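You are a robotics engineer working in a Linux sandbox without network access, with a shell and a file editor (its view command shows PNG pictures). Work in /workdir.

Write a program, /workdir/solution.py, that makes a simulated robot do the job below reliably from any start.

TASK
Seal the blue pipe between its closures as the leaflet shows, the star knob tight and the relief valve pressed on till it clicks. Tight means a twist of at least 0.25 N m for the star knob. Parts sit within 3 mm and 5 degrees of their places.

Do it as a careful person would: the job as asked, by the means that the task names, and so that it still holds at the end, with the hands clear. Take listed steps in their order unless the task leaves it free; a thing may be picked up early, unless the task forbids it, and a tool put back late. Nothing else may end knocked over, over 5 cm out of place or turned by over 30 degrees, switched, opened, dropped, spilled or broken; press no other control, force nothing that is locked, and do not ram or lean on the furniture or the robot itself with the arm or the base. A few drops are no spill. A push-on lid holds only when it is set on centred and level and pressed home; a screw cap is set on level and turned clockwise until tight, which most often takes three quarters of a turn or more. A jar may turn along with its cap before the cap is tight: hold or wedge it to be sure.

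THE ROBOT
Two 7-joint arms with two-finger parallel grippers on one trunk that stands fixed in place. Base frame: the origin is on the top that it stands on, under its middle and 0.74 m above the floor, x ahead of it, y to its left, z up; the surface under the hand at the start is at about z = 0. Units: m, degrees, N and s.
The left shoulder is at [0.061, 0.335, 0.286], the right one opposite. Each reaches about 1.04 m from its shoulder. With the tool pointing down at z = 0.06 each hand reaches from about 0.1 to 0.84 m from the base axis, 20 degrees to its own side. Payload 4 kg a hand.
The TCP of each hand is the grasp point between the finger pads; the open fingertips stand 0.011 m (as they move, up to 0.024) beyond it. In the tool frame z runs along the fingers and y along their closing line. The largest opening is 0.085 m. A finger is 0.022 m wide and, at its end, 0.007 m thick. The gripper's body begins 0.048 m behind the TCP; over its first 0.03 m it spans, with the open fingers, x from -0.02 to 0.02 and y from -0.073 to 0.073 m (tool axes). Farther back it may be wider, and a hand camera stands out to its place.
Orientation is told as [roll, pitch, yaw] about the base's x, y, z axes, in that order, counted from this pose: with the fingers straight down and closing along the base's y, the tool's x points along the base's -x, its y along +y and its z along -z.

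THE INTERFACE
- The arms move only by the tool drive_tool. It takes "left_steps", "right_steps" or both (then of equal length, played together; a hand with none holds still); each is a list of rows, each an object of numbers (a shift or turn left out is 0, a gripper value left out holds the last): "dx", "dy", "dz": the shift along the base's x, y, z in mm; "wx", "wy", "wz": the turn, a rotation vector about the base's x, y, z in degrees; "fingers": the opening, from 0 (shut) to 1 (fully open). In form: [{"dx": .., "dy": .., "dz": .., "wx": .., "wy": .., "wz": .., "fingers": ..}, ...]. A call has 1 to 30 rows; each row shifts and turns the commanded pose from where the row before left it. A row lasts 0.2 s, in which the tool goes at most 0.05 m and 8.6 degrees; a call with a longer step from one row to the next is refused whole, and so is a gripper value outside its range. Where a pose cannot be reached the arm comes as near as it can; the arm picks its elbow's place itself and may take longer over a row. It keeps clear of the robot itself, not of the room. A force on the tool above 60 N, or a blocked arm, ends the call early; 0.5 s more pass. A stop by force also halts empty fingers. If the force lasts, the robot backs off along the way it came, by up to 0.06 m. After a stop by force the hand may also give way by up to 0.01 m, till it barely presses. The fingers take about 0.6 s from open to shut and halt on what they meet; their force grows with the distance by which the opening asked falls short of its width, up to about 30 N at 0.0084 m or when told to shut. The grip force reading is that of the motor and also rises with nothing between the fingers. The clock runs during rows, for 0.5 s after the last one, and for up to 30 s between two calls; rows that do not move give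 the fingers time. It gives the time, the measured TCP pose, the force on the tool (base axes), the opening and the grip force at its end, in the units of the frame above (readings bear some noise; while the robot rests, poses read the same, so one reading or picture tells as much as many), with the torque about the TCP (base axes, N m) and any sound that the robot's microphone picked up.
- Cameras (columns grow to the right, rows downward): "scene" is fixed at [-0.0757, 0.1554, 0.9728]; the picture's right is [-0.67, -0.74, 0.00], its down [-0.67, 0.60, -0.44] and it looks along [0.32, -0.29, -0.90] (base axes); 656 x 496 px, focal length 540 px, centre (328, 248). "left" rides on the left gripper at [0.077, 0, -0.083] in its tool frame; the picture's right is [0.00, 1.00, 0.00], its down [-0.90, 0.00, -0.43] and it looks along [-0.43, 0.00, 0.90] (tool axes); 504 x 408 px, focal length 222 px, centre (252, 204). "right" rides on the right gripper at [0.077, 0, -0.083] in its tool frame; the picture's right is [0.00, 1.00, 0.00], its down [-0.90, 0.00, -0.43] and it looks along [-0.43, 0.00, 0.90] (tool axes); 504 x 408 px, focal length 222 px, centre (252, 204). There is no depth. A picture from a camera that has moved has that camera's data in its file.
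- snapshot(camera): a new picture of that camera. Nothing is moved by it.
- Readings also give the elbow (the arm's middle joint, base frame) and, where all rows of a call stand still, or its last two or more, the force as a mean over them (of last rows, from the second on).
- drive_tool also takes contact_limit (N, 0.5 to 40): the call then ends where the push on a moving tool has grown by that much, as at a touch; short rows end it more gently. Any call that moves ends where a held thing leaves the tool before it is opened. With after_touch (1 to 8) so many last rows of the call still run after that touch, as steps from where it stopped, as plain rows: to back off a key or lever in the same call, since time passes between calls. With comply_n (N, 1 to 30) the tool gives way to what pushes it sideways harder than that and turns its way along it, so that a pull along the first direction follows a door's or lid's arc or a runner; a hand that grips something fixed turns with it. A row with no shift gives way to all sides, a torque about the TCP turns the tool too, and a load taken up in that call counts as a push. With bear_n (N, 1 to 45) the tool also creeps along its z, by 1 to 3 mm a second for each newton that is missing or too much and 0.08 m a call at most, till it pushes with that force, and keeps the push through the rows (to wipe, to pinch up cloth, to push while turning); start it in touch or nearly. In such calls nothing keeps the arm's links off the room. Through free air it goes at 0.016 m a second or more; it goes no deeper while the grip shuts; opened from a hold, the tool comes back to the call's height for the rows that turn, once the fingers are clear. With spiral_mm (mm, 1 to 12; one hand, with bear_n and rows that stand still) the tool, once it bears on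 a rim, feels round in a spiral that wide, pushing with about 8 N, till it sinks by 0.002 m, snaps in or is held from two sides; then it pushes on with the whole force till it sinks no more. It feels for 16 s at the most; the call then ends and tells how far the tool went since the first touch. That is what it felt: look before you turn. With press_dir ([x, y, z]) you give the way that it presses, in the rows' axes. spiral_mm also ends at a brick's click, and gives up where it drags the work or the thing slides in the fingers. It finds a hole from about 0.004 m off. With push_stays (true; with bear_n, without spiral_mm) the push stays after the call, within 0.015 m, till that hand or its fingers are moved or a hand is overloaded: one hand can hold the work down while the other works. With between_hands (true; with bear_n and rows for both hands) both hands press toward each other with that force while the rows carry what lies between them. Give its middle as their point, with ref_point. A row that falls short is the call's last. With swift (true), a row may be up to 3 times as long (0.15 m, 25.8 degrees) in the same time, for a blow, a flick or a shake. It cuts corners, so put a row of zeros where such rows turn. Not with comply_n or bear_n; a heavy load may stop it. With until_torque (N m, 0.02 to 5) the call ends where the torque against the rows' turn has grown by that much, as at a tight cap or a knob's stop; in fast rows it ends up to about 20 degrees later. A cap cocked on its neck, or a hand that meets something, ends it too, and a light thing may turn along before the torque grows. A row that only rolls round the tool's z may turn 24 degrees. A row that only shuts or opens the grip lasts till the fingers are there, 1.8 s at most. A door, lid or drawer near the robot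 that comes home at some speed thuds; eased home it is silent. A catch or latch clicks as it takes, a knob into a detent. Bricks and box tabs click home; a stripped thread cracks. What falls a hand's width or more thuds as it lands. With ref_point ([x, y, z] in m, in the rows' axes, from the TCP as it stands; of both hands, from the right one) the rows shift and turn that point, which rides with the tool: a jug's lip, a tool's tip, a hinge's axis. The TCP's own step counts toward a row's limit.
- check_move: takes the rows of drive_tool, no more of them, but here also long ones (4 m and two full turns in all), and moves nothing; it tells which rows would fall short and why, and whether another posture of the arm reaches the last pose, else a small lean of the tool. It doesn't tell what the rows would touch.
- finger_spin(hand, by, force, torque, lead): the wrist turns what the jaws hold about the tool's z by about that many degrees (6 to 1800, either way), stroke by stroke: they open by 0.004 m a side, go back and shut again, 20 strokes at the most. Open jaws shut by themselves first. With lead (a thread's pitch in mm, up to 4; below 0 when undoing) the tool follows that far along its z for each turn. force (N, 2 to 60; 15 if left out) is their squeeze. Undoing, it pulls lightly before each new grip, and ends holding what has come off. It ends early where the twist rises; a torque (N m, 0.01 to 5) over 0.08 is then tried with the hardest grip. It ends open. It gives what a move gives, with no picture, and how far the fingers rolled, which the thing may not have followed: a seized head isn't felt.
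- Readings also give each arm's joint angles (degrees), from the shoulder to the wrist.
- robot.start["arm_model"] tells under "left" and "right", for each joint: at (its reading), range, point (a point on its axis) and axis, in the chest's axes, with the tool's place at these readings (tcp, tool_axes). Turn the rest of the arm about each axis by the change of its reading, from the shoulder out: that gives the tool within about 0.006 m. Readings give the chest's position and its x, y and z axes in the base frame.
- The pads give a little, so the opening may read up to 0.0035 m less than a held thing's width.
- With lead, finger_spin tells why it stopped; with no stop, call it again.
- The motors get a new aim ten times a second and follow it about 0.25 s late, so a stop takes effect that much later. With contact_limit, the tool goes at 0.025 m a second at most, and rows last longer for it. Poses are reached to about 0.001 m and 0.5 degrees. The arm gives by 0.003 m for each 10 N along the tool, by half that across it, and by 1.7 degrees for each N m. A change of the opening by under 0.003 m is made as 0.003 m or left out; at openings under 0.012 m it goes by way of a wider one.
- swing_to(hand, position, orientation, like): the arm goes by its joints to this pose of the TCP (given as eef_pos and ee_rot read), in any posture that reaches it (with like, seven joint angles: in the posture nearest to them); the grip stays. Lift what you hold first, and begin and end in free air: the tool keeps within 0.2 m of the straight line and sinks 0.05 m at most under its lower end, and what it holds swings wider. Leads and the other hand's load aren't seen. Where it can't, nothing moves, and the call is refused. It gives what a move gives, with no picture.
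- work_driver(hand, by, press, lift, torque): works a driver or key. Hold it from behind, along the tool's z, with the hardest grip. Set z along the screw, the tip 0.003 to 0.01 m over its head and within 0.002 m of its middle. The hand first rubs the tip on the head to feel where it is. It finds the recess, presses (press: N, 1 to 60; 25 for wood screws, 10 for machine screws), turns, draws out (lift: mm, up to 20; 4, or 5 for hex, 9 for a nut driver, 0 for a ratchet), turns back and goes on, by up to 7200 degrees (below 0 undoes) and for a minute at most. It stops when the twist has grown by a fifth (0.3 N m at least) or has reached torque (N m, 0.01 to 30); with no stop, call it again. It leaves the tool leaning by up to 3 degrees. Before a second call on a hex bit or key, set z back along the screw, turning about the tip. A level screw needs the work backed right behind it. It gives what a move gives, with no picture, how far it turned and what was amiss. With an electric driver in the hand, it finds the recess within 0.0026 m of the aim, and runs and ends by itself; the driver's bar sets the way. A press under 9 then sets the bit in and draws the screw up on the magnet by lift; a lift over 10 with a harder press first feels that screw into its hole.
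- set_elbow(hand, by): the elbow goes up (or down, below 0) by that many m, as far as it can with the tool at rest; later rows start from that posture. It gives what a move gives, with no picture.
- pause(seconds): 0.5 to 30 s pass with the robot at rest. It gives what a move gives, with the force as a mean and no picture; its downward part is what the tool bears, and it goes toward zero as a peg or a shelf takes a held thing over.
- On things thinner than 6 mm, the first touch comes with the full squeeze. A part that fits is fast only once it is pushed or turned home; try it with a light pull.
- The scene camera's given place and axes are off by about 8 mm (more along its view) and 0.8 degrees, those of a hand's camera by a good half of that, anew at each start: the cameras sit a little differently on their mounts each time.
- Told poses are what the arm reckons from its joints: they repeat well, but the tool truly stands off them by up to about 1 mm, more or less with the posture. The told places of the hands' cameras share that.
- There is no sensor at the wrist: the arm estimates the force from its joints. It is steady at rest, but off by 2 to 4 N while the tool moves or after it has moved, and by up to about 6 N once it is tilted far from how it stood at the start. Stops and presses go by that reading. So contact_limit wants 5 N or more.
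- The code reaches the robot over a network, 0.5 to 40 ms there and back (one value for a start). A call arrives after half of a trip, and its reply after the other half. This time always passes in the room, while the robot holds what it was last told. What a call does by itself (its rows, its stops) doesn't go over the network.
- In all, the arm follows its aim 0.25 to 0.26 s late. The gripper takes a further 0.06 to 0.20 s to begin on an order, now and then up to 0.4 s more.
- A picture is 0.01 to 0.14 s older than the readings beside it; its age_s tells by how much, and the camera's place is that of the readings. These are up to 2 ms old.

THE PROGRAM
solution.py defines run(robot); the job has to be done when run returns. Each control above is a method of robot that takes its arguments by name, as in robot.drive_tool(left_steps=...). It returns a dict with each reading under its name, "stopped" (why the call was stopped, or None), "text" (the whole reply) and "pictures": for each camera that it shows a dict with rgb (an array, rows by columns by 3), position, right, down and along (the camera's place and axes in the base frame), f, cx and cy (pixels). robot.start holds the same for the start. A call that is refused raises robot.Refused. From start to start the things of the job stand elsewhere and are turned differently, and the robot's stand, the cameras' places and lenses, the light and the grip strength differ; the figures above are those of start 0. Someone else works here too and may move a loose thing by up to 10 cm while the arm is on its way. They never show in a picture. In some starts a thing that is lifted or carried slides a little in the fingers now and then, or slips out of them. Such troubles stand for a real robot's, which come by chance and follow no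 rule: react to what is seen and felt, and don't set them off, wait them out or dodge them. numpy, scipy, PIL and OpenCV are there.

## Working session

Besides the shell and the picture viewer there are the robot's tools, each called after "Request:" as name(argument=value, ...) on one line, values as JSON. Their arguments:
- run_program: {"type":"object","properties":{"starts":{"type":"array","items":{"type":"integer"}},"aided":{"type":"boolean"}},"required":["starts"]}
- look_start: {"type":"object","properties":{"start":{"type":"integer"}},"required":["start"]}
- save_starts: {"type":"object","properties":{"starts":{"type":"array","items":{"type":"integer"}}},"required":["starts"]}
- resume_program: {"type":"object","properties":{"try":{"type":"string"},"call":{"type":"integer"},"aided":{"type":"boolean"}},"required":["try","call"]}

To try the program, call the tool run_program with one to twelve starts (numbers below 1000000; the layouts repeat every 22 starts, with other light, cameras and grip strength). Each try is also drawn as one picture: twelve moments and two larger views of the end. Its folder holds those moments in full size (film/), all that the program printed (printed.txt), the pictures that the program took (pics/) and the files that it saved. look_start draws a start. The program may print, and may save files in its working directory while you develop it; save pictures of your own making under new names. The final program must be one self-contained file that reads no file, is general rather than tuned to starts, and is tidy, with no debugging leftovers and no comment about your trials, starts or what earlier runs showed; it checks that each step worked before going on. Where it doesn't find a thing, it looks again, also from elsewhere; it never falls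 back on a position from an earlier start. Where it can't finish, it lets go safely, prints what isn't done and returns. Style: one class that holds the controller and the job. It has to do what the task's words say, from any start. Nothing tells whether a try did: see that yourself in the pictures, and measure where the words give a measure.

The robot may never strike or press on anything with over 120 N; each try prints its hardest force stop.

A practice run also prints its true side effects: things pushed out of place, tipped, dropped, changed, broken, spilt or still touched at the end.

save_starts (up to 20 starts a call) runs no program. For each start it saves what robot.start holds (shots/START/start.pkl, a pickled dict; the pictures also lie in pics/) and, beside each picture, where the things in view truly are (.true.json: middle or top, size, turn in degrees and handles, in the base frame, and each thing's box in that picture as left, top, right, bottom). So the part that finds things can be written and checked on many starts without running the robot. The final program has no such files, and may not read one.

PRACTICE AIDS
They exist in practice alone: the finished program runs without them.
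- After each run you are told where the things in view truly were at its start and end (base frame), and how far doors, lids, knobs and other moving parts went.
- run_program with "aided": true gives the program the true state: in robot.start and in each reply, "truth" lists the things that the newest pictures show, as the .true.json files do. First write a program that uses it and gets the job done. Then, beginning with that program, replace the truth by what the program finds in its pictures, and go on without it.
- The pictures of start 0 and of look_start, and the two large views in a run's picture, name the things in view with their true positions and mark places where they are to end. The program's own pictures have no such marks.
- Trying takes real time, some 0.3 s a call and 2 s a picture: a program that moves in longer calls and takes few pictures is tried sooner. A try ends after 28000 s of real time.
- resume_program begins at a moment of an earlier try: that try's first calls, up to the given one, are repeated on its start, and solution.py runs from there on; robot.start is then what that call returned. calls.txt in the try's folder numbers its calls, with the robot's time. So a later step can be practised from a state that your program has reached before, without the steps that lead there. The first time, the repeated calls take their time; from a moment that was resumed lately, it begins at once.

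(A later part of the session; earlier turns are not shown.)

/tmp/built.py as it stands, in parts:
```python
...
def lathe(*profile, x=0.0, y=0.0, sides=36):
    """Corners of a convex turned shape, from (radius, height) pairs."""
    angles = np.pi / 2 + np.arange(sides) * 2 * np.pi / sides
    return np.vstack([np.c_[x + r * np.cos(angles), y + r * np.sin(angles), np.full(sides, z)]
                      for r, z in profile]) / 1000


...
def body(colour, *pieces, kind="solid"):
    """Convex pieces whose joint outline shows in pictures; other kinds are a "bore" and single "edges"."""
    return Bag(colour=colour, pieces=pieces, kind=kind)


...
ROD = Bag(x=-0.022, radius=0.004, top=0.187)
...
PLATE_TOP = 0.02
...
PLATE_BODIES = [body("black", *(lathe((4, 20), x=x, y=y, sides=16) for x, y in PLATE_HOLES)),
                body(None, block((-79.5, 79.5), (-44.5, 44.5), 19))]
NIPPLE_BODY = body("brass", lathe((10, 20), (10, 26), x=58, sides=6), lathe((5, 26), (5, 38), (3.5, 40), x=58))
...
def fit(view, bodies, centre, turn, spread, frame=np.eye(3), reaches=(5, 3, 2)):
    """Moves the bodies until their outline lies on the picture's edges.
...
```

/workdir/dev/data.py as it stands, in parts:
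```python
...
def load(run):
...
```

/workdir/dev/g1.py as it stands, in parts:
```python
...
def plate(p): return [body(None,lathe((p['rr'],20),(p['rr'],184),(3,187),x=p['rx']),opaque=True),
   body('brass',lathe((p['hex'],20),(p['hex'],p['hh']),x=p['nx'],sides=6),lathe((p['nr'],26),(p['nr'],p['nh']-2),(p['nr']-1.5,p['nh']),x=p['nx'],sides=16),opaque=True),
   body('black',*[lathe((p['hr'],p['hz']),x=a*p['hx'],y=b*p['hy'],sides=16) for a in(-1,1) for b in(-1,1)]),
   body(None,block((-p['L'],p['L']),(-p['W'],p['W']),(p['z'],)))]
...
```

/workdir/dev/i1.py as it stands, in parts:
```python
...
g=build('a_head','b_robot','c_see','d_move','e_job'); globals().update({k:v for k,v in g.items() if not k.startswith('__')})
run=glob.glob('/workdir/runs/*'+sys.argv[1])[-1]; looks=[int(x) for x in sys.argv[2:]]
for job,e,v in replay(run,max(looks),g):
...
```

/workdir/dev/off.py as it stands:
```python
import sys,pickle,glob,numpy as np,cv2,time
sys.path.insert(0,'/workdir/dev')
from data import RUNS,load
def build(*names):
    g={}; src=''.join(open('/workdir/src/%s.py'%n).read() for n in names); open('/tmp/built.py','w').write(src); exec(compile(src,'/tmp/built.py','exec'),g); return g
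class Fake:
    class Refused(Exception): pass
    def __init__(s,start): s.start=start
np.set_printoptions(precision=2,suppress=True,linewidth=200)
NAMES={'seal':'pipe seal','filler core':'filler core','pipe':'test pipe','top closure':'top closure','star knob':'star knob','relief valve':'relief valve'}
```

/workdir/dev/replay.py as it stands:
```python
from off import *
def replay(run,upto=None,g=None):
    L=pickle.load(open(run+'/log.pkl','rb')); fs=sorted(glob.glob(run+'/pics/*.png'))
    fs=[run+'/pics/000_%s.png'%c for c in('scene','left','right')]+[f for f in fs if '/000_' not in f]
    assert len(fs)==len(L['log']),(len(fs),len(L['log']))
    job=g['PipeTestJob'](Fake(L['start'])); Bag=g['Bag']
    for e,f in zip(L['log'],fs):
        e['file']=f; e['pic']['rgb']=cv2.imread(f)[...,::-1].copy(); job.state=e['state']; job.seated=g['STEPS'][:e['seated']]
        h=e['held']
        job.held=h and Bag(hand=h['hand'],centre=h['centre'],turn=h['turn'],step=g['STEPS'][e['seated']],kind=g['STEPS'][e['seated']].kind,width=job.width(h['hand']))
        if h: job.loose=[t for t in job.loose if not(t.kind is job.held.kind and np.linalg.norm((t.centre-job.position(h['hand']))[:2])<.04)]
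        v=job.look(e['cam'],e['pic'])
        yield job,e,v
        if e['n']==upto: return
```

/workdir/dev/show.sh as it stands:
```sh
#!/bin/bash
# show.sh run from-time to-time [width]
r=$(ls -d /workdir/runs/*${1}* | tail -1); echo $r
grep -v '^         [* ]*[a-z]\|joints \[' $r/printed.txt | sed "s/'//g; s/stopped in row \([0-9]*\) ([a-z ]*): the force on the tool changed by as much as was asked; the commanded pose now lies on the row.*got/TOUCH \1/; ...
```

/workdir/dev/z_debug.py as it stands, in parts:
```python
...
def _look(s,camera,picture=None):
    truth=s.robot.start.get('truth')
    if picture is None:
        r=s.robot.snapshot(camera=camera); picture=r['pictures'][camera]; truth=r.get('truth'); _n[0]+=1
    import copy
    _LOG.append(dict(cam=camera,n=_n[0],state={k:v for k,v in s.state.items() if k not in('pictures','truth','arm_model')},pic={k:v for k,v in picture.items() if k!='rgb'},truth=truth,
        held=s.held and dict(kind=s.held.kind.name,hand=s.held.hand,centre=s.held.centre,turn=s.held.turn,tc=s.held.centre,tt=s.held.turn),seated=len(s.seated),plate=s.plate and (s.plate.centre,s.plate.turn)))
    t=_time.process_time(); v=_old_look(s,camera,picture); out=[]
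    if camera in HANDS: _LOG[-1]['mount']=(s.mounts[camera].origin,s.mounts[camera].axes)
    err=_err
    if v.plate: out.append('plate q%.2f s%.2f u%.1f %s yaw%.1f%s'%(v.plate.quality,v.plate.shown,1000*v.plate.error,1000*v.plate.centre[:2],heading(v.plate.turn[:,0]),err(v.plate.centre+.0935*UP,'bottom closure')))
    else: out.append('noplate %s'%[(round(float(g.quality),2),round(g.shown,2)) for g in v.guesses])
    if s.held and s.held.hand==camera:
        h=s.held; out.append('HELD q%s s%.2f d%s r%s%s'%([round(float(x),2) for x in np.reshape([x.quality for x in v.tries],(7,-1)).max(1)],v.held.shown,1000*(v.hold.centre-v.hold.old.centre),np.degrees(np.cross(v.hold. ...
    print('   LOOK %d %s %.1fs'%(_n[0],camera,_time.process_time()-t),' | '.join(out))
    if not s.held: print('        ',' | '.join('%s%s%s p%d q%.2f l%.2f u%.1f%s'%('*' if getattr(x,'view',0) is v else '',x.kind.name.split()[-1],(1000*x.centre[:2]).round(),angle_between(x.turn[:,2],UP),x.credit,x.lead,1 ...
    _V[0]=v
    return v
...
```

View /workdir/pics/t.png

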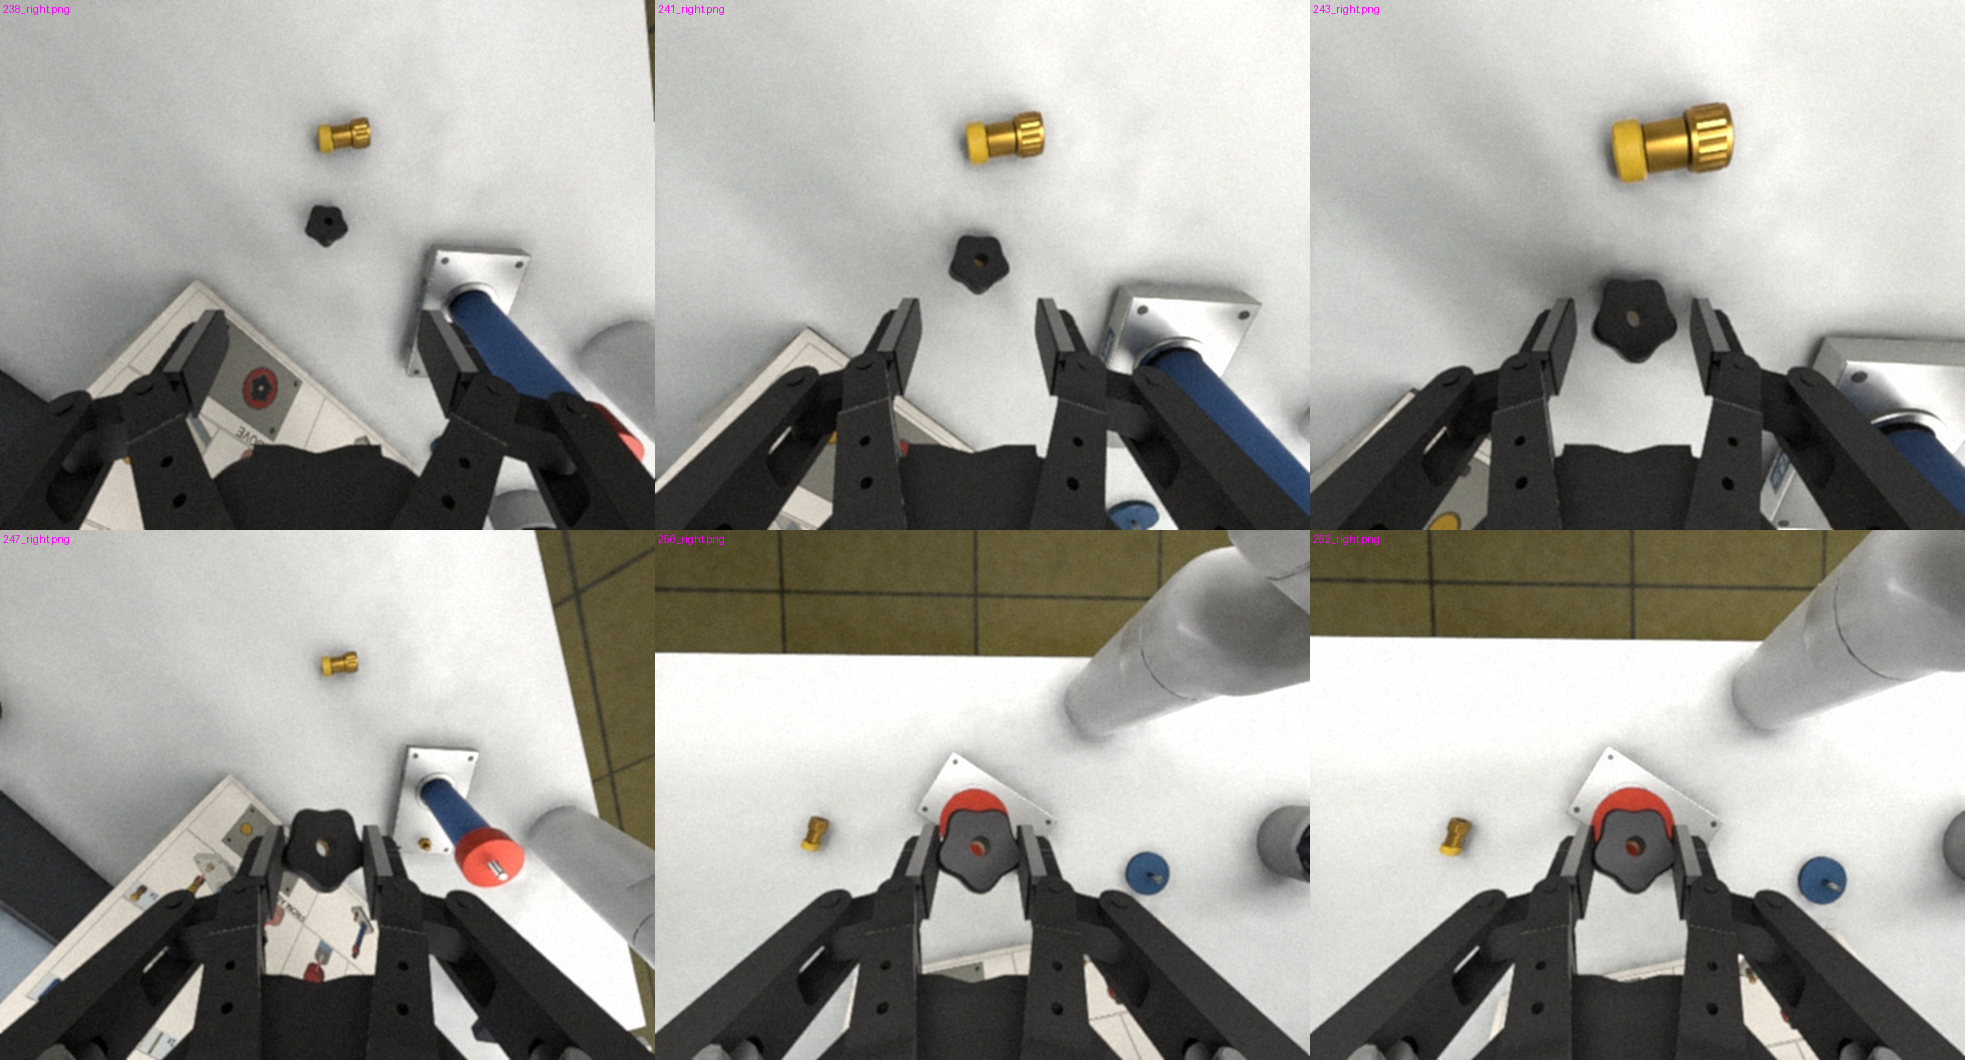

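View /workdir/pics/leaf.png

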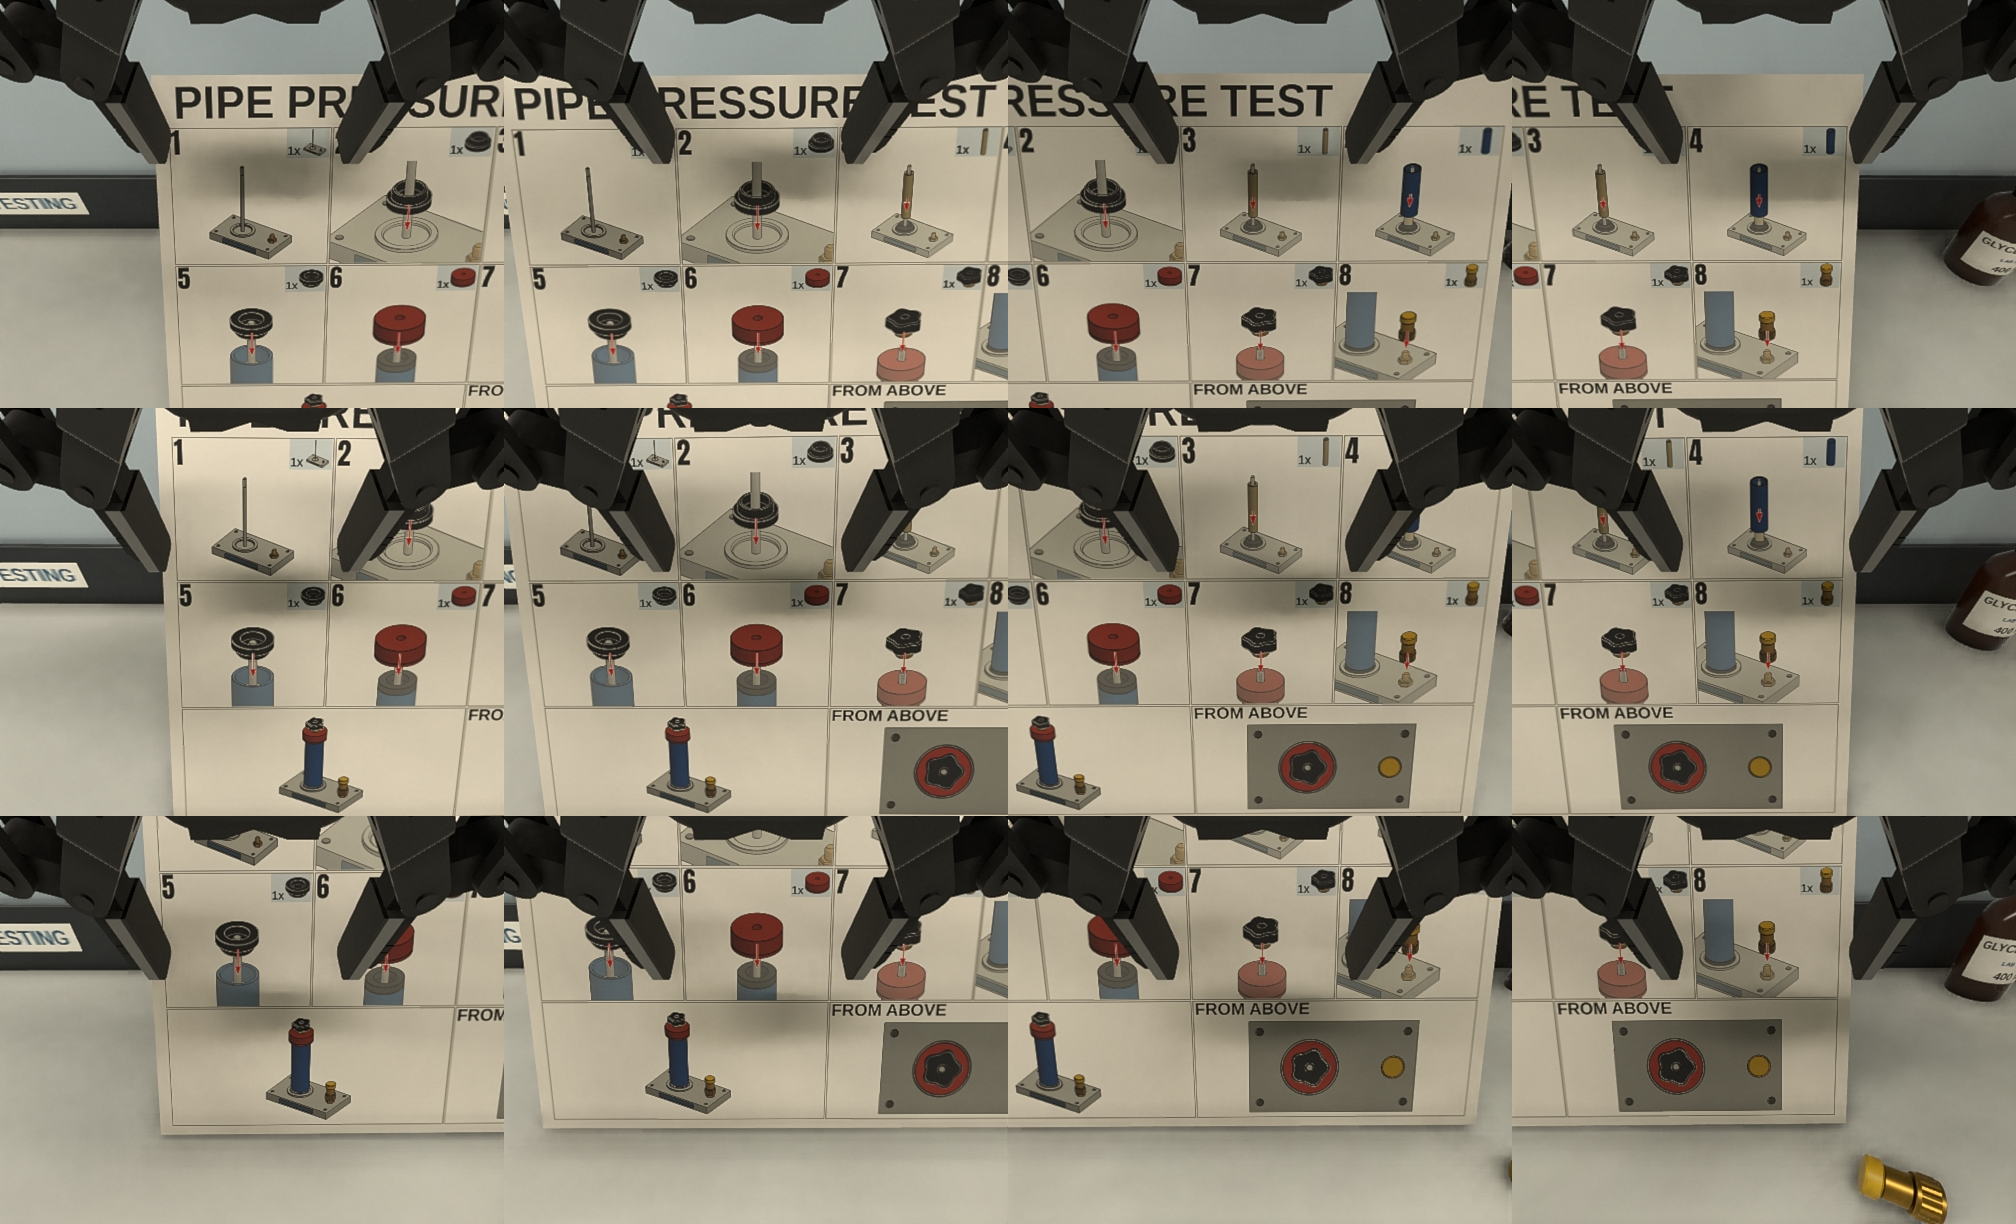

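```bash
cd /workdir; dev/show.sh 021_start15 575 700 250; dev/show.sh 021_start9 505 700 200 | tail -22
```

```text
/workdir/runs/021_start15
 575.4 r drive 1x{dx: 1.72, dy: -0.26, dz: -0.23, wx: -0.12, wy: 0.24} -> [182.6 62.9 52.6] [0.1, -30.0, 165.0] F [0.0, 0.5, -0.2] w 40.0 0.0 
 576.5 r drive 1x{fingers: 0.0} -> [182.7 62.9 52.6] [0.0, -30.1, 164.9] F [0.0, 0.5, -0.2] w 22.0 30.9 
 579.6 r drive 13x{dz: 18.51} -> [183.5 62.4 293.1] [0.1, -30.0, 164.9] F [0.0, 1.3, -2.2] w 22.0 30.7 
 LOOK 85 right 0.1s plate q0.79 s0.34 u7.5 [239. 346.6] yaw-6.9 e[ 2. -0.4 -0.5] | HELD q[0.37, 0.37, 0.37, 0.06, 0.39, 0.16, 0.16] s0.83 d[-0.1 0.2 -0.1] r[-0.2 -0. 0.1] e[ 1.4 -0.5 -0.4] now e[ 1.5 -0.3 -0.5]
 583.3 r swing_to dev2 -> [298.9 337.4 287.2] [0.1, -29.9, 134.9] F [-2.3, 0.8, -0.4] w 22.0 30.9 
 LOOK 86 right 0.1s plate q0.83 s0.87 u1.9 [238.6 347.2] yaw-6.8 e[ 1.6 0.2 -0.5] | HELD q[0.66, 0.69, 0.64, 0.09, 0.69, 0.67, 0.66] s0.81 d[-0.2 -0. -0.1] r[-0.1 -0.1 0. ] e[ 1.1 0.1 -0.2] now e[ 1.2 0. -0.4]
 584.0 r drive 1x{dx: 0.93, dy: -0.69, dz: -0.01, wx: 0.13, wy: 0.01} -> [299.4 336.4 287.7] [0.1, -29.9, 134.9] F [-2.5, 0.2, -0.5] w 22.0 30.5 
 591.8 r drive 30x{dx: 0.01, dy: 0.01, dz: -6.05} {contact_limit: 8} -> [299.4 336.1 104.5] [0.1, -29.9, 134.9] F [-0.2, 0.2, -0.9] w 22.0 30.8 
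 foot 51.9 (rest 33.5)
 LOOK 87 right 0.1s plate q0.76 s0.71 u1.9 [237.6 347.5] yaw-6.6 e[ 0.6 0.5 -0.5] | HELD q[0.83, 0.84, 0.81, 0.03, 0.85, 0.84, 0.82] s0.81 d[-0.2 0. -0.1] r[-0.1 -0.1 0.1] e[ 1.6 -0.2 0.1] now e[ 1.7 -0.3 -0.1]
 592.5 r drive 1x{dx: -0.56, dy: 1.02, dz: -0.01, wx: 0.13, wy: 0.01} -> [298.7 337.1 104.3] [-0.1, -30.4, 135.0] F [-0.6, 0.7, -1.2] w 22.0 30.5 
 594.0 r drive 5x{dx: 0.03, dz: -4.64, wx: -0.07, wy: -0.04} {contact_limit: 10} -> [299. 337.2 87.2] [0.1, -30.0, 135.0] F [-2.5, -2.3, 6.3] w 22.0 30.5 
 foot 34.6 (rest 33.5)
 595.8 r drive 1x{fingers: 0.39} -> [298.8 337.3 88. ] [0.1, -29.9, 134.9] F [-1.4, 0.3, -1.0] w 33.5 0.1 
 LOOK 88 right 0.0s plate q0.68 s0.72 u2.0 [237.5 347.4] yaw-6.6 e[ 0.5 0.4 -0.5]
 SEAT relief valve foot 37.2 (rest 33.5, home 28.0) q0.74 s1.00 [0.3 0.4] tilt 2 e[ 1.3 -0.8 0.2] T6
 596.8 r drive 2x{dz: 19.2} -> [299.4 337.2 119.7] [0.0, -29.9, 134.9] F [-1.7, 1.4, -0.7] w 33.5 0.1 
 598.0 r drive 1x{fingers: 0.0} -> [298.9 336.7 119.6] [0.1, -29.9, 134.9] F [-1.1, 1.9, -0.5] w 0.0 25.2 
 598.6 r drive 1x{dx: 0.02, dy: 0.31, dz: -12.19} -> [299. 337.1 109. ] [0.1, -29.9, 134.9] F [-0.4, 0.7, 0.5] w 0.0 24.9 
 599.4 r drive 1x{dx: -0.08, dy: -0.09, dz: -1.59} -> [298.7 336.7 106.4] [0.1, -29.9, 134.9] F [-1.2, 1.2, 0.3] w 0.0 25.2 
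 600.1 r drive 1x{dx: 0.22, dy: 0.31, dz: 1.01} -> [298.8 336.7 107.1] [0.1, -29.9, 134.9] F [-1.0, 1.3, 0.0] w 0.0 24.9 
 602.0 r drive 7x{dx: 0.02, dy: 0.04, dz: -3.81} {contact_limit: 22} -> [300.7 341.7 99.6] [-0.9, -30.5, 135.5] F [-1.3, -2.3, 21.2] w 0.0 24.9 
 604.2 r drive 6x{dx: -0.3, dy: -0.78, dz: -3.87, wx: -0.17, wy: 0.03, wz: -0.02} {contact_limit: 30} -> [303.2 344.4 99.4] [-1.7, -30.8, 135.7] F [0.2, -1.3, 1.5] w 0.0 25.1 [stops so far: 1, stopped in row 6 (right hand): the arm was blocked (hand 
 606.3 r drive 8x{dx: -0.54, dy: -0.92, dz: -3.5, wx: -0.22, wy: 0.06, wz: 0.01} {contact_limit: 40} -> [303.2 341.6 93.8] [-1.7, -30.6, 135.5] F [0.4, -2.0, 25.2] w 0.0 21.3 [heard: snap, stops so far: 1]
 607.2 r drive 1x{dx: -4.28, dy: -4.59, dz: 27.61, wx: -1.6, wy: 0.6, wz: 0.31} -> [295.5 332.4 98.8] [1.7, -28.9, 134.1] F [-0.4, 0.5, 0.3] w 0.0 24.9 [stops so far: 1]
 608.7 r drive 1x{fingers: 1.0} -> [295. 332.1 98. ] [1.8, -28.9, 134.1] F [-0.7, -0.2, 1.1] w 85.3 0.0 [stops so far: 1]
 LOOK 89 right 0.0s plate q0.64 s0.73 u1.9 [237.3 347.7] yaw-6.6 e[ 0.3 0.7 -0.5]
 SEAT relief valve foot 27.7 (rest 33.5, home 28.0) q0.77 s1.00 [-0.2 -0.4] tilt 2 e[-0.3 0.6 -0.3] T2
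 610.8 r drive 8x{dz: 19.08} -> [295.1 332.1 250.2] [1.8, -28.8, 134.1] F [-0.5, -0.6, -1.2] w 85.3 0.1 [stops so far: 1]
Setback: something is in the way of the right hand
The pipe is sealed, the star knob is tight and the relief valve is on.
 LOOK 71 right 0.1s noplate [(0.3, 0.06)] | HELD q[0.71, 0.74, 0.75, 0.03, 0.83, 0.83, 0.78] s0.80 d[0.1 0.2 0.2] r[ 0. -0. -0.] e[-0.3 0.2 -0.5] now e[-0.1 0.2 -0.3]
 529.1 r drive 30x{dx: -0.02, dy: 0.01, dz: -6.04} {contact_limit: 8} -> [ 229.7 -105.4 88.7] [-0.3, -64.9, 135.3] F [0.6, 1.1, -0.1] w 20.6 30.5 
 foot 54.5 (rest 33.5)
 LOOK 72 right 0.1s plate q0.52 s0.83 u3.5 [197.3 -33.6] yaw-73.8 e[-2.7 3.4 -0.5] | HELD q[0.64, 0.68, 0.68, 0.02, 0.74, 0.74, 0.73] s0.80 d[0.1 0.1 0.2] r[ 0. -0. -0.1] e[-0.4 0.5 0.3] now e[-0.2 0.
 531.2 r drive 6x{dx: -0.07, dy: -0.03, dz: -4.34, wy: 0.03} {contact_limit: 10} -> [ 228.8 -105. 68. ] [-0.3, -65.0, 135.2] F [0.0, 1.8, -0.8] w 20.6 30.4 ["TOUCH 6"]
 foot 33.8 (rest 33.5)
 532.1 r drive 1x{fingers: 0.39} -> [ 228.8 -105. 68.1] [-0.3, -65.0, 135.2] F [0.2, 1.2, 1.2] w 33.6 0.0 
 LOOK 73 right 0.0s plate q0.49 s0.82 u5.7 [196. -33.] yaw-73.4 e[-4. 4. -0.5]
 SEAT relief valve foot 33.7 (rest 33.5, home 28.0) q0.65 s1.00 [-0.3 0.5] tilt 0 e[ 0. -0.1 -0.3] T1
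 533.1 r drive 2x{dz: 25.48} -> [ 228.6 -106.1 119.6] [-0.3, -64.8, 135.2] F [1.2, -0.2, -0.7] w 33.6 0.1 
 534.3 r drive 1x{fingers: 0.0} -> [ 228.7 -106. 119.5] [0.9, -64.9, 134.1] F [1.5, -0.2, 0.0] w 0.0 25.2 
 535.0 r drive 1x{dx: 1.25, dy: -0.3, dz: -19.45, wx: 0.43, wy: -0.29, wz: 0.01} -> [ 229.8 -106.1 99.2] [-1.3, -65.3, 136.1] F [1.8, 1.0, 0.1] w 0.0 25.3 
 535.8 r drive 1x{dx: 0.15, dy: -0.2, dz: 0.85, wx: -0.51, wy: 0.08, wz: 0.01} -> [ 229.5 -106.4 100.7] [0.1, -64.7, 134.8] F [1.1, 1.3, -0.2] w 0.0 24.8 
 536.5 r drive 1x{dx: 0.45, dy: 0.1, dz: -0.65, wx: 0.33, wy: 0.09, wz: 0.04} -> [ 230.7 -105.4 100.5] [-0.1, -65.2, 135.0] F [1.2, 0.6, 0.0] w 0.0 25.6 
 538.4 r drive 7x{dx: -0.11, dy: -0.13, dz: -3.92, wx: -0.01, wy: -0.03} {contact_limit: 22} -> [ 229.6 -105.9 88.2] [-0.5, -65.8, 135.4] F [1.8, 1.3, 3.3] w 0.0 20.5 [heard: snap, "TOUCH 7"]
 539.2 r drive 1x{dx: 0.35, dy: -0.4, dz: 25.85, wx: -0.62, wy: -0.51, wz: -0.02} -> [ 230.2 -107.4 114. ] [-0.2, -64.2, 135.1] F [0.8, 0.7, -0.8] w 0.0 24.9 
 540.5 r drive 1x{fingers: 1.0} -> [ 230.3 -107.3 113.7] [-0.2, -64.2, 135.1] F [0.9, 0.6, -1.2] w 85.1 0.0 
 LOOK 74 right 0.1s plate q0.66 s0.83 u2.6 [198.6 -36.1] yaw-73.1 e[-1.4 0.9 -0.5]
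 SEAT relief valve foot 27.5 (rest 33.5, home 28.0) q0.63 s1.00 [0. 0.3] tilt 0 e[ 0.4 -0.4 -0.5]
 543.2 r drive 9x{dz: 19.27} -> [ 230.4 -106.5 287.8] [-0.2, -64.1, 135.1] F [0.6, 1.3, 0.1] w 85.1 0.1 
 544.3 r drive 3x{dz: 26.67} -> [ 230.5 -107.1 368.1] [-0.3, -63.9, 135.1] F [0.9, 1.2, -0.6] w 85.1 0.0 
The pipe is sealed, the star knob is tight and the relief valve is on.
```

```bash
cd /workdir; dev/show.sh 021_start19 640 760 230 | tail -34; grep -h "LOOK.*plate q" runs/021_start4/printed.txt | tail -8 | cut -c1-200
```

```text
/workdir/runs/021_start19
 640.3 l drive 1x{dx: -0.09, dy: -0.77, dz: -0.84, wx: 0.33, wy: 0.07, wz: 0.19} -> [352.4 403.5 27.5] [-0.3, 35.0, 130.3] F [-2.0, 0.0, -0.5] w 39.7 0.1 
 641.3 l drive 1x{fingers: 0.0} -> [352.3 403.5 27.6] [-0.3, 35.0, 130.3] F [-2.0, 0.0, 0.2] w 21.5 34.7 
 644.2 l drive 12x{dz: 19.55} -> [351.8 403.5 262.9] [-0.3, 35.0, 130.3] F [-1.7, 1.0, -3.2] w 21.5 35.0 
 LOOK 106 left 0.1s plate q0.79 s0.54 u3.2 [255.7 312.3] yaw126.6 e[-0.3 1.3 -0.5] | HELD q[0.89, 0.9, 0.87, 0.81, 0.91, 0.72, 0.73] s0.84 d[ 0.2 -0.2 0.2] r[-0. -0. 0.] e[-0.3 -0. 0.5] T89 now e[-0.6 0.1 0.5] T89
 649.1 l swing_to dev5 -> [271.3 362.7 268.7] [45.3, -8.5, -161.5] F [-0.9, -1.3, -0.1] w 21.5 34.8 
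 652.1 l swing_to dev5 -> [236.4 365.8 274.2] [31.5, -44.2, -129.0] F [-0.4, -0.8, 1.3] w 21.5 34.6 
 654.2 l swing_to dev4 -> [220.6 375.2 272.8] [0.5, -55.0, -90.5] F [-0.2, -2.8, 1.1] w 21.5 35.2 
 LOOK 107 left 0.1s plate q0.75 s0.24 u6.6 [255.4 309.7] yaw126.4 e[-0.6 -1.3 -0.5] | HELD q[0.79, 0.8, 0.69, 0.11, 0.8, 0.81, 0.69] s0.85 d[ 0.2 -0.1 0.2] r[ 0.2 -0. -0.3] e[-0.5 0.8 -0.3] T1 now e[-0.3 0.8 0.1] T1
 662.0 l drive 30x{dx: -0.01, dz: -6.05, wy: 0.01} {contact_limit: 8} -> [220.5 375.8 89.5] [-0.3, -54.8, -89.9] F [-2.4, -2.7, 3.7] w 21.5 34.6 
 foot 51.7 (rest 33.5)
 LOOK 108 left 0.1s plate q0.66 s0.82 u2.8 [255.8 308.6] yaw126.9 e[-0.2 -2.4 -0.5] | HELD q[0.8, 0.81, 0.72, 0.07, 0.82, 0.81, 0.71] s0.85 d[ 0.2 -0.2 0.2] r[ 0.2 -0. -0.2] e[-0.8 0.4 0.4] T1 now e[-0.6 0.5 0.7] T1
 663.9 l drive 5x{dx: -0.03, dy: -0.1, dz: -4.65, wx: -0.04, wy: -0.03} {contact_limit: 10} -> [220.7 373.9 71.9] [-0.1, -55.1, -90.1] F [-2.1, -2.4, 0.0] w 21.5 34.8 ["TOUCH 5"]
 foot 34.2 (rest 33.5)
 664.9 l drive 1x{fingers: 0.39} -> [221.2 374.8 71.5] [-0.1, -55.1, -90.1] F [-3.4, -2.6, 2.3] w 33.1 0.1 
 LOOK 109 left 0.0s plate q0.61 s0.75 u3.8 [256. 307.6] yaw126.9 e[ 0. -3.4 -0.5]
 SEAT relief valve foot 33.7 (rest 33.5, home 28.0) q0.77 s1.00 [ 0.5 -0.5] tilt 0 e[-0.2 0.4 -0.3] T1
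 665.9 l drive 2x{dz: 25.19} -> [220.6 374.6 122.4] [-0.1, -54.9, -90.0] F [-2.6, -0.2, 0.3] w 33.1 0.0 
 667.0 l drive 1x{fingers: 0.0} -> [220.4 374.8 122.6] [-0.1, -55.0, -90.0] F [-1.5, -0.9, -0.1] w 0.0 26.0 
 667.8 l drive 1x{dx: -0.01, dy: -1.09, dz: -19.71, wx: -0.1, wz: -0.1} -> [219.9 373.9 102.7] [-0.3, -55.5, -89.9] F [-1.2, -2.6, 4.2] w 0.0 26.2 
 669.6 l drive 7x{dx: 0.07, dy: -0.03, dz: -3.83, wx: 0.06, wy: -0.02, wz: -0.01} {contact_limit: 22} -> [220.4 373.6 91. ] [0.3, -55.5, -90.4] F [0.1, -1.4, 4.6] w 0.0 25.1 [heard: snap, "TOUCH 7"]
 670.4 l drive 1x{dx: -0.01, dy: 0.11, dz: 25.89, wx: 0.4, wy: 0.23, wz: -0.03} -> [220.5 373.6 116.6] [-0.8, -54.4, -89.4] F [-2.1, -1.2, 0.1] w 0.0 25.8 
 671.9 l drive 1x{fingers: 1.0} -> [220.5 373.7 116.2] [-0.8, -54.5, -89.4] F [-1.7, -1.6, 0.2] w 85.3 0.0 
 LOOK 110 left 0.0s plate q0.58 s0.81 u2.2 [255.5 308.4] yaw126.8 e[-0.5 -2.6 -0.5]
 SEAT relief valve foot 27.4 (rest 33.5, home 28.0) q0.74 s1.00 [-0.1 0.2] tilt 0 e[-0.4 -3. -0.6]
 674.1 l drive 8x{dz: 18.75} -> [221. 373.8 266.9] [-0.8, -54.2, -89.4] F [-3.0, -1.1, 0.1] w 85.3 0.1 
 675.3 l drive 3x{dz: 26.67} -> [220.5 374.2 346.7] [-0.7, -54.1, -89.4] F [-2.3, -2.2, 0.0] w 85.3 0.2 
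The pipe is sealed, the star knob is tight and the relief valve is on.
   LOOK 64 right 0.1s plate q0.90 s0.84 u1.7 [144.6 -61.5] yaw-99.8 e[-1.4  0.5 -0.5]
   LOOK 65 right 0.0s plate q0.79 s0.60 u2.0 [144.4 -61.9] yaw-99.8 e[-1.6  0.1 -0.5]
   LOOK 66 right 0.0s plate q0.77 s0.79 u1.4 [144.5 -62. ] yaw-99.8 e[-1.5  0.  -0.5]
   LOOK 67 right 0.1s plate q0.90 s0.93 u1.8 [144.4 -61.2] yaw-99.8 e[-1.6  0.8 -0.5] | HELD q[0.77, 0.79, 0.76, 0.7, 0.79, 0.66, 0.63] s0.85 d[ 0.2 -0.4  0.2] r[ 0. -0. -0.] e[-1.1  0.4  0.5] T90 now
   LOOK 69 right 0.1s plate q0.60 s0.71 u2.1 [142.8 -61.3] yaw-99.6 e[-3.2  0.7 -0.5] | HELD q[0.7, 0.71, 0.7, 0.1, 0.8, 0.79, 0.67] s0.84 d[ 0.3 -0.3  0.3] r[ 0.3 -0.1 -0.5] e[ 0.2 -0.1  0.3] T1 now 
   LOOK 70 right 0.1s plate q0.64 s0.69 u2.1 [143.3 -61.3] yaw-99.5 e[-2.7  0.7 -0.5] | HELD q[0.66, 0.69, 0.19, 0.16, 0.79, 0.78, 0.71] s0.84 d[ 0.1 -0.3  0.2] r[ 0.2 -0.  -0.3] e[-1.   0.8  0.1] T4 
   LOOK 71 right 0.0s plate q0.54 s0.63 u2.8 [142.1 -60.9] yaw-99.7 e[-3.9  1.1 -0.5]
   LOOK 72 right 0.0s plate q0.53 s0.69 u1.8 [143.2 -61.2] yaw-99.5 e[-2.8  0.8 -0.5]
```

```bash
cd /workdir/dev; cat > pl1.py <<'E'
import sys
from replay import *
g=build('a_head','b_robot','c_see','d_move','e_job'); globals().update({k:v for k,v in g.items() if not k.startswith('__')})
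rows=[]
V=[(0,0),(.0003,0),(.001,0),(.001,.003),(.003,.01)]
for run in sys.argv[1:]:
    run=glob.glob('/workdir/runs/*'+run)[-1]
    for job,e,v in replay(run,None,g):
        T=[x for x in e['truth'] or [] if x['name']=='bottom closure']
        if not T or not v.plate or e['cam']=='scene' or v.plate.error>.006: continue
        stacked = max([PLATE_TOP] + [step.foot + step.kind.length for step in job.seated if step.post is ROD])
        rod = body(None, lathe((4, min(1000 * stacked + 6, 183)), (4, 184), (3, 187), x=1000 * ROD.x))
        bodies=PLATE_BODIES+[NIPPLE_BODY,rod]
        errs=[]
        for z,t in V:
            f=fit(v,bodies,v.plate.centre,v.plate.turn,[.005,.005,z,t,t,.05])
            errs.append(np.r_[1000*(f.centre+f.turn@(0,0,.03)-T[0]['centre'])[:2],1000*f.centre[2],f.quality])
        rows.append((run,e['n'],v.origin[2],np.linalg.norm((v.origin-v.plate.centre)[:2]),v.plate.error,np.array(errs)))
pickle.dump(rows,open('/tmp/pl_%s.pkl'%sys.argv[1],'wb'))
E
(python3 pl1.py 021_start4 021_start9 021_start19 021_start15 &  python3 pl1.py 021_start13 021_start6 021_start20 020_start11 020_start3; wait)
python3 - <<'E'
import pickle,glob,numpy as np
np.set_printoptions(precision=2,suppress=True,linewidth=200)
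R=sum((pickle.load(open(f,'rb')) for f in glob.glob('/tmp/pl_0*.pkl')),[])
runs=sorted({r[0] for r in R})
for lo,hi in((0,.1),(.1,.15),(.15,.22),(.22,.3),(.3,1)):
    out=[]
    for r in R:
        if lo<r[2]<=hi:
            out.append(np.c_[np.linalg.norm(r[5][:,:2],axis=1),r[5][:,3]])
    out=np.array(out)
    if len(out): print(lo,hi,len(out),'rms',np.sqrt((out[...,0]**2).mean(0)),'max',out[...,0].max(0),'q',out[...,1].mean(0))
for r in R:
    if r[2]<.12: print(r[0][-10:],r[1],'%.2f %.2f u%.1f'%(r[2],r[3],1000*r[4]),r[5][[0,2,4],:3].ravel())
E
```

```text
0 0.1 23 rms [2.62 2.24 1.91 2.11 2.14] max [5.92 5.43 4.31 5.03 5.25] q [0.59 0.62 0.62 0.63 0.64]
0.1 0.15 12 rms [1.83 1.72 1.48 1.53 1.64] max [3.04 2.9  2.49 2.56 2.99] q [0.68 0.69 0.69 0.69 0.7 ]
0.15 0.22 47 rms [1.16 1.17 1.22 1.25 1.46] max [2.92 2.87 2.67 2.72 4.76] q [0.69 0.7  0.7  0.71 0.73]
0.22 0.3 141 rms [1.   0.99 0.97 0.98 1.14] max [2.8  2.64 2.38 2.36 4.32] q [0.76 0.76 0.77 0.77 0.78]
0.3 1 182 rms [1.33 1.32 1.29 1.29 1.36] max [9.58 9.56 9.5  9.5  9.14] q [0.8  0.8  0.8  0.8  0.81]
021_start4 9 0.10 0.13 u1.5 [-1.84  0.55  0.   -1.09  0.6   0.65 -0.98  0.56  0.6 ]
021_start4 10 0.07 0.13 u1.6 [-2.35  0.75  0.   -1.39  0.69  0.58 -1.28  0.68  0.48]
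021_start4 69 0.07 0.15 u2.1 [-3.22  0.72  0.   -2.02  0.43  0.69 -2.25  0.45  0.47]
021_start4 70 0.07 0.15 u2.1 [-2.65  0.75  0.   -2.11  0.59  0.29 -2.37  0.63  0.11]
021_start4 71 0.06 0.15 u2.8 [-3.96  1.14  0.   -2.2   0.64  0.68 -2.98  0.82  0.3 ]
021_start4 72 0.10 0.15 u1.8 [-2.82  0.81  0.   -2.17  0.55  0.52 -2.3   0.58  0.31]
021_start9 13 0.09 0.12 u1.4 [-1.68 -1.16  0.   -0.85 -0.93  0.73 -0.85 -0.94  0.64]
021_start9 14 0.07 0.12 u1.6 [-1.94 -0.97  0.   -0.64 -0.61  0.79 -0.69 -0.61  0.71]
021_start9 72 0.05 0.19 u3.5 [-2.8   4.85  0.   -1.53  2.62  0.63 -1.65  3.04  0.61]
021_start9 73 0.03 0.19 u5.7 [-4.11  4.26  0.   -3.2   2.89  0.37 -3.61  3.81  0.65]
021_start9 74 0.08 0.19 u2.6 [-1.4   0.87  0.   -1.41  0.89 -0.01 -1.32  0.89  0.15]
21_start19 108 0.07 0.19 u2.8 [-0.23 -2.39  0.   -0.21 -2.44 -0.02 -0.07 -2.57  0.05]
21_start19 109 0.05 0.19 u3.8 [ 0.09 -3.43  0.    0.02 -2.7   0.23  0.21 -2.17  0.42]
21_start19 110 0.10 0.19 u2.2 [-0.4  -2.68  0.   -0.31 -3.28 -0.4  -0.2  -3.78 -0.67]
21_start15 88 0.12 0.17 u2.0 [ 0.47  0.44  0.    0.23  0.63 -0.3   0.07  0.7  -0.34]
21_start13 12 0.10 0.12 u1.4 [-1.42 -0.06  0.   -1.15 -0.07  0.29 -1.09 -0.13  0.33]
21_start13 13 0.07 0.12 u1.6 [-1.26  0.02  0.   -1.    0.05  0.3  -0.8   0.04  0.39]
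021_start6 11 0.10 0.11 u1.2 [-0.38 -0.6   0.    0.14 -0.14  0.73  0.2  -0.07  0.78]
021_start6 12 0.07 0.11 u1.4 [-0.51 -0.46  0.   -0.07 -0.16  0.41  0.03 -0.12  0.45]
21_start20 6 0.11 0.24 u3.6 [-1.26 -0.44  0.   -1.15 -0.31  0.08 -1.44 -0.61 -0.01]
20_start11 10 0.10 0.14 u2.1 [-0.44  0.06  0.    0.06  0.47  0.71  0.32  0.68  0.92]
20_start11 11 0.07 0.14 u2.2 [-0.26 -0.06  0.    0.2   0.53  0.55  0.37  0.77  0.75]
20_start11 74 0.08 0.15 u1.8 [-0.7   0.71 -0.   -0.98  1.05 -0.26 -1.18  1.45 -0.58]
20_start11 75 0.06 0.15 u2.4 [-1.23  1.58 -0.   -1.14  1.46  0.06 -1.17  1.57 -0.07]
20_start11 76 0.11 0.15 u1.6 [-0.72  1.1  -0.   -0.78  1.2  -0.08 -1.14  1.71 -0.61]
020_start3 9 0.10 0.11 u1.3 [-0.53 -0.04  0.   -0.42  0.02  0.2  -0.88 -0.15 -0.38]
020_start3 10 0.07 0.11 u1.2 [-0.2  -0.02  0.   -0.03  0.08  0.37 -0.24 -0.06  0.06]
020_start3 81 0.12 0.31 u5.3 [-2.03  0.09  0.   -1.01 -0.21  0.38 -0.9  -0.22  0.4 ]
```

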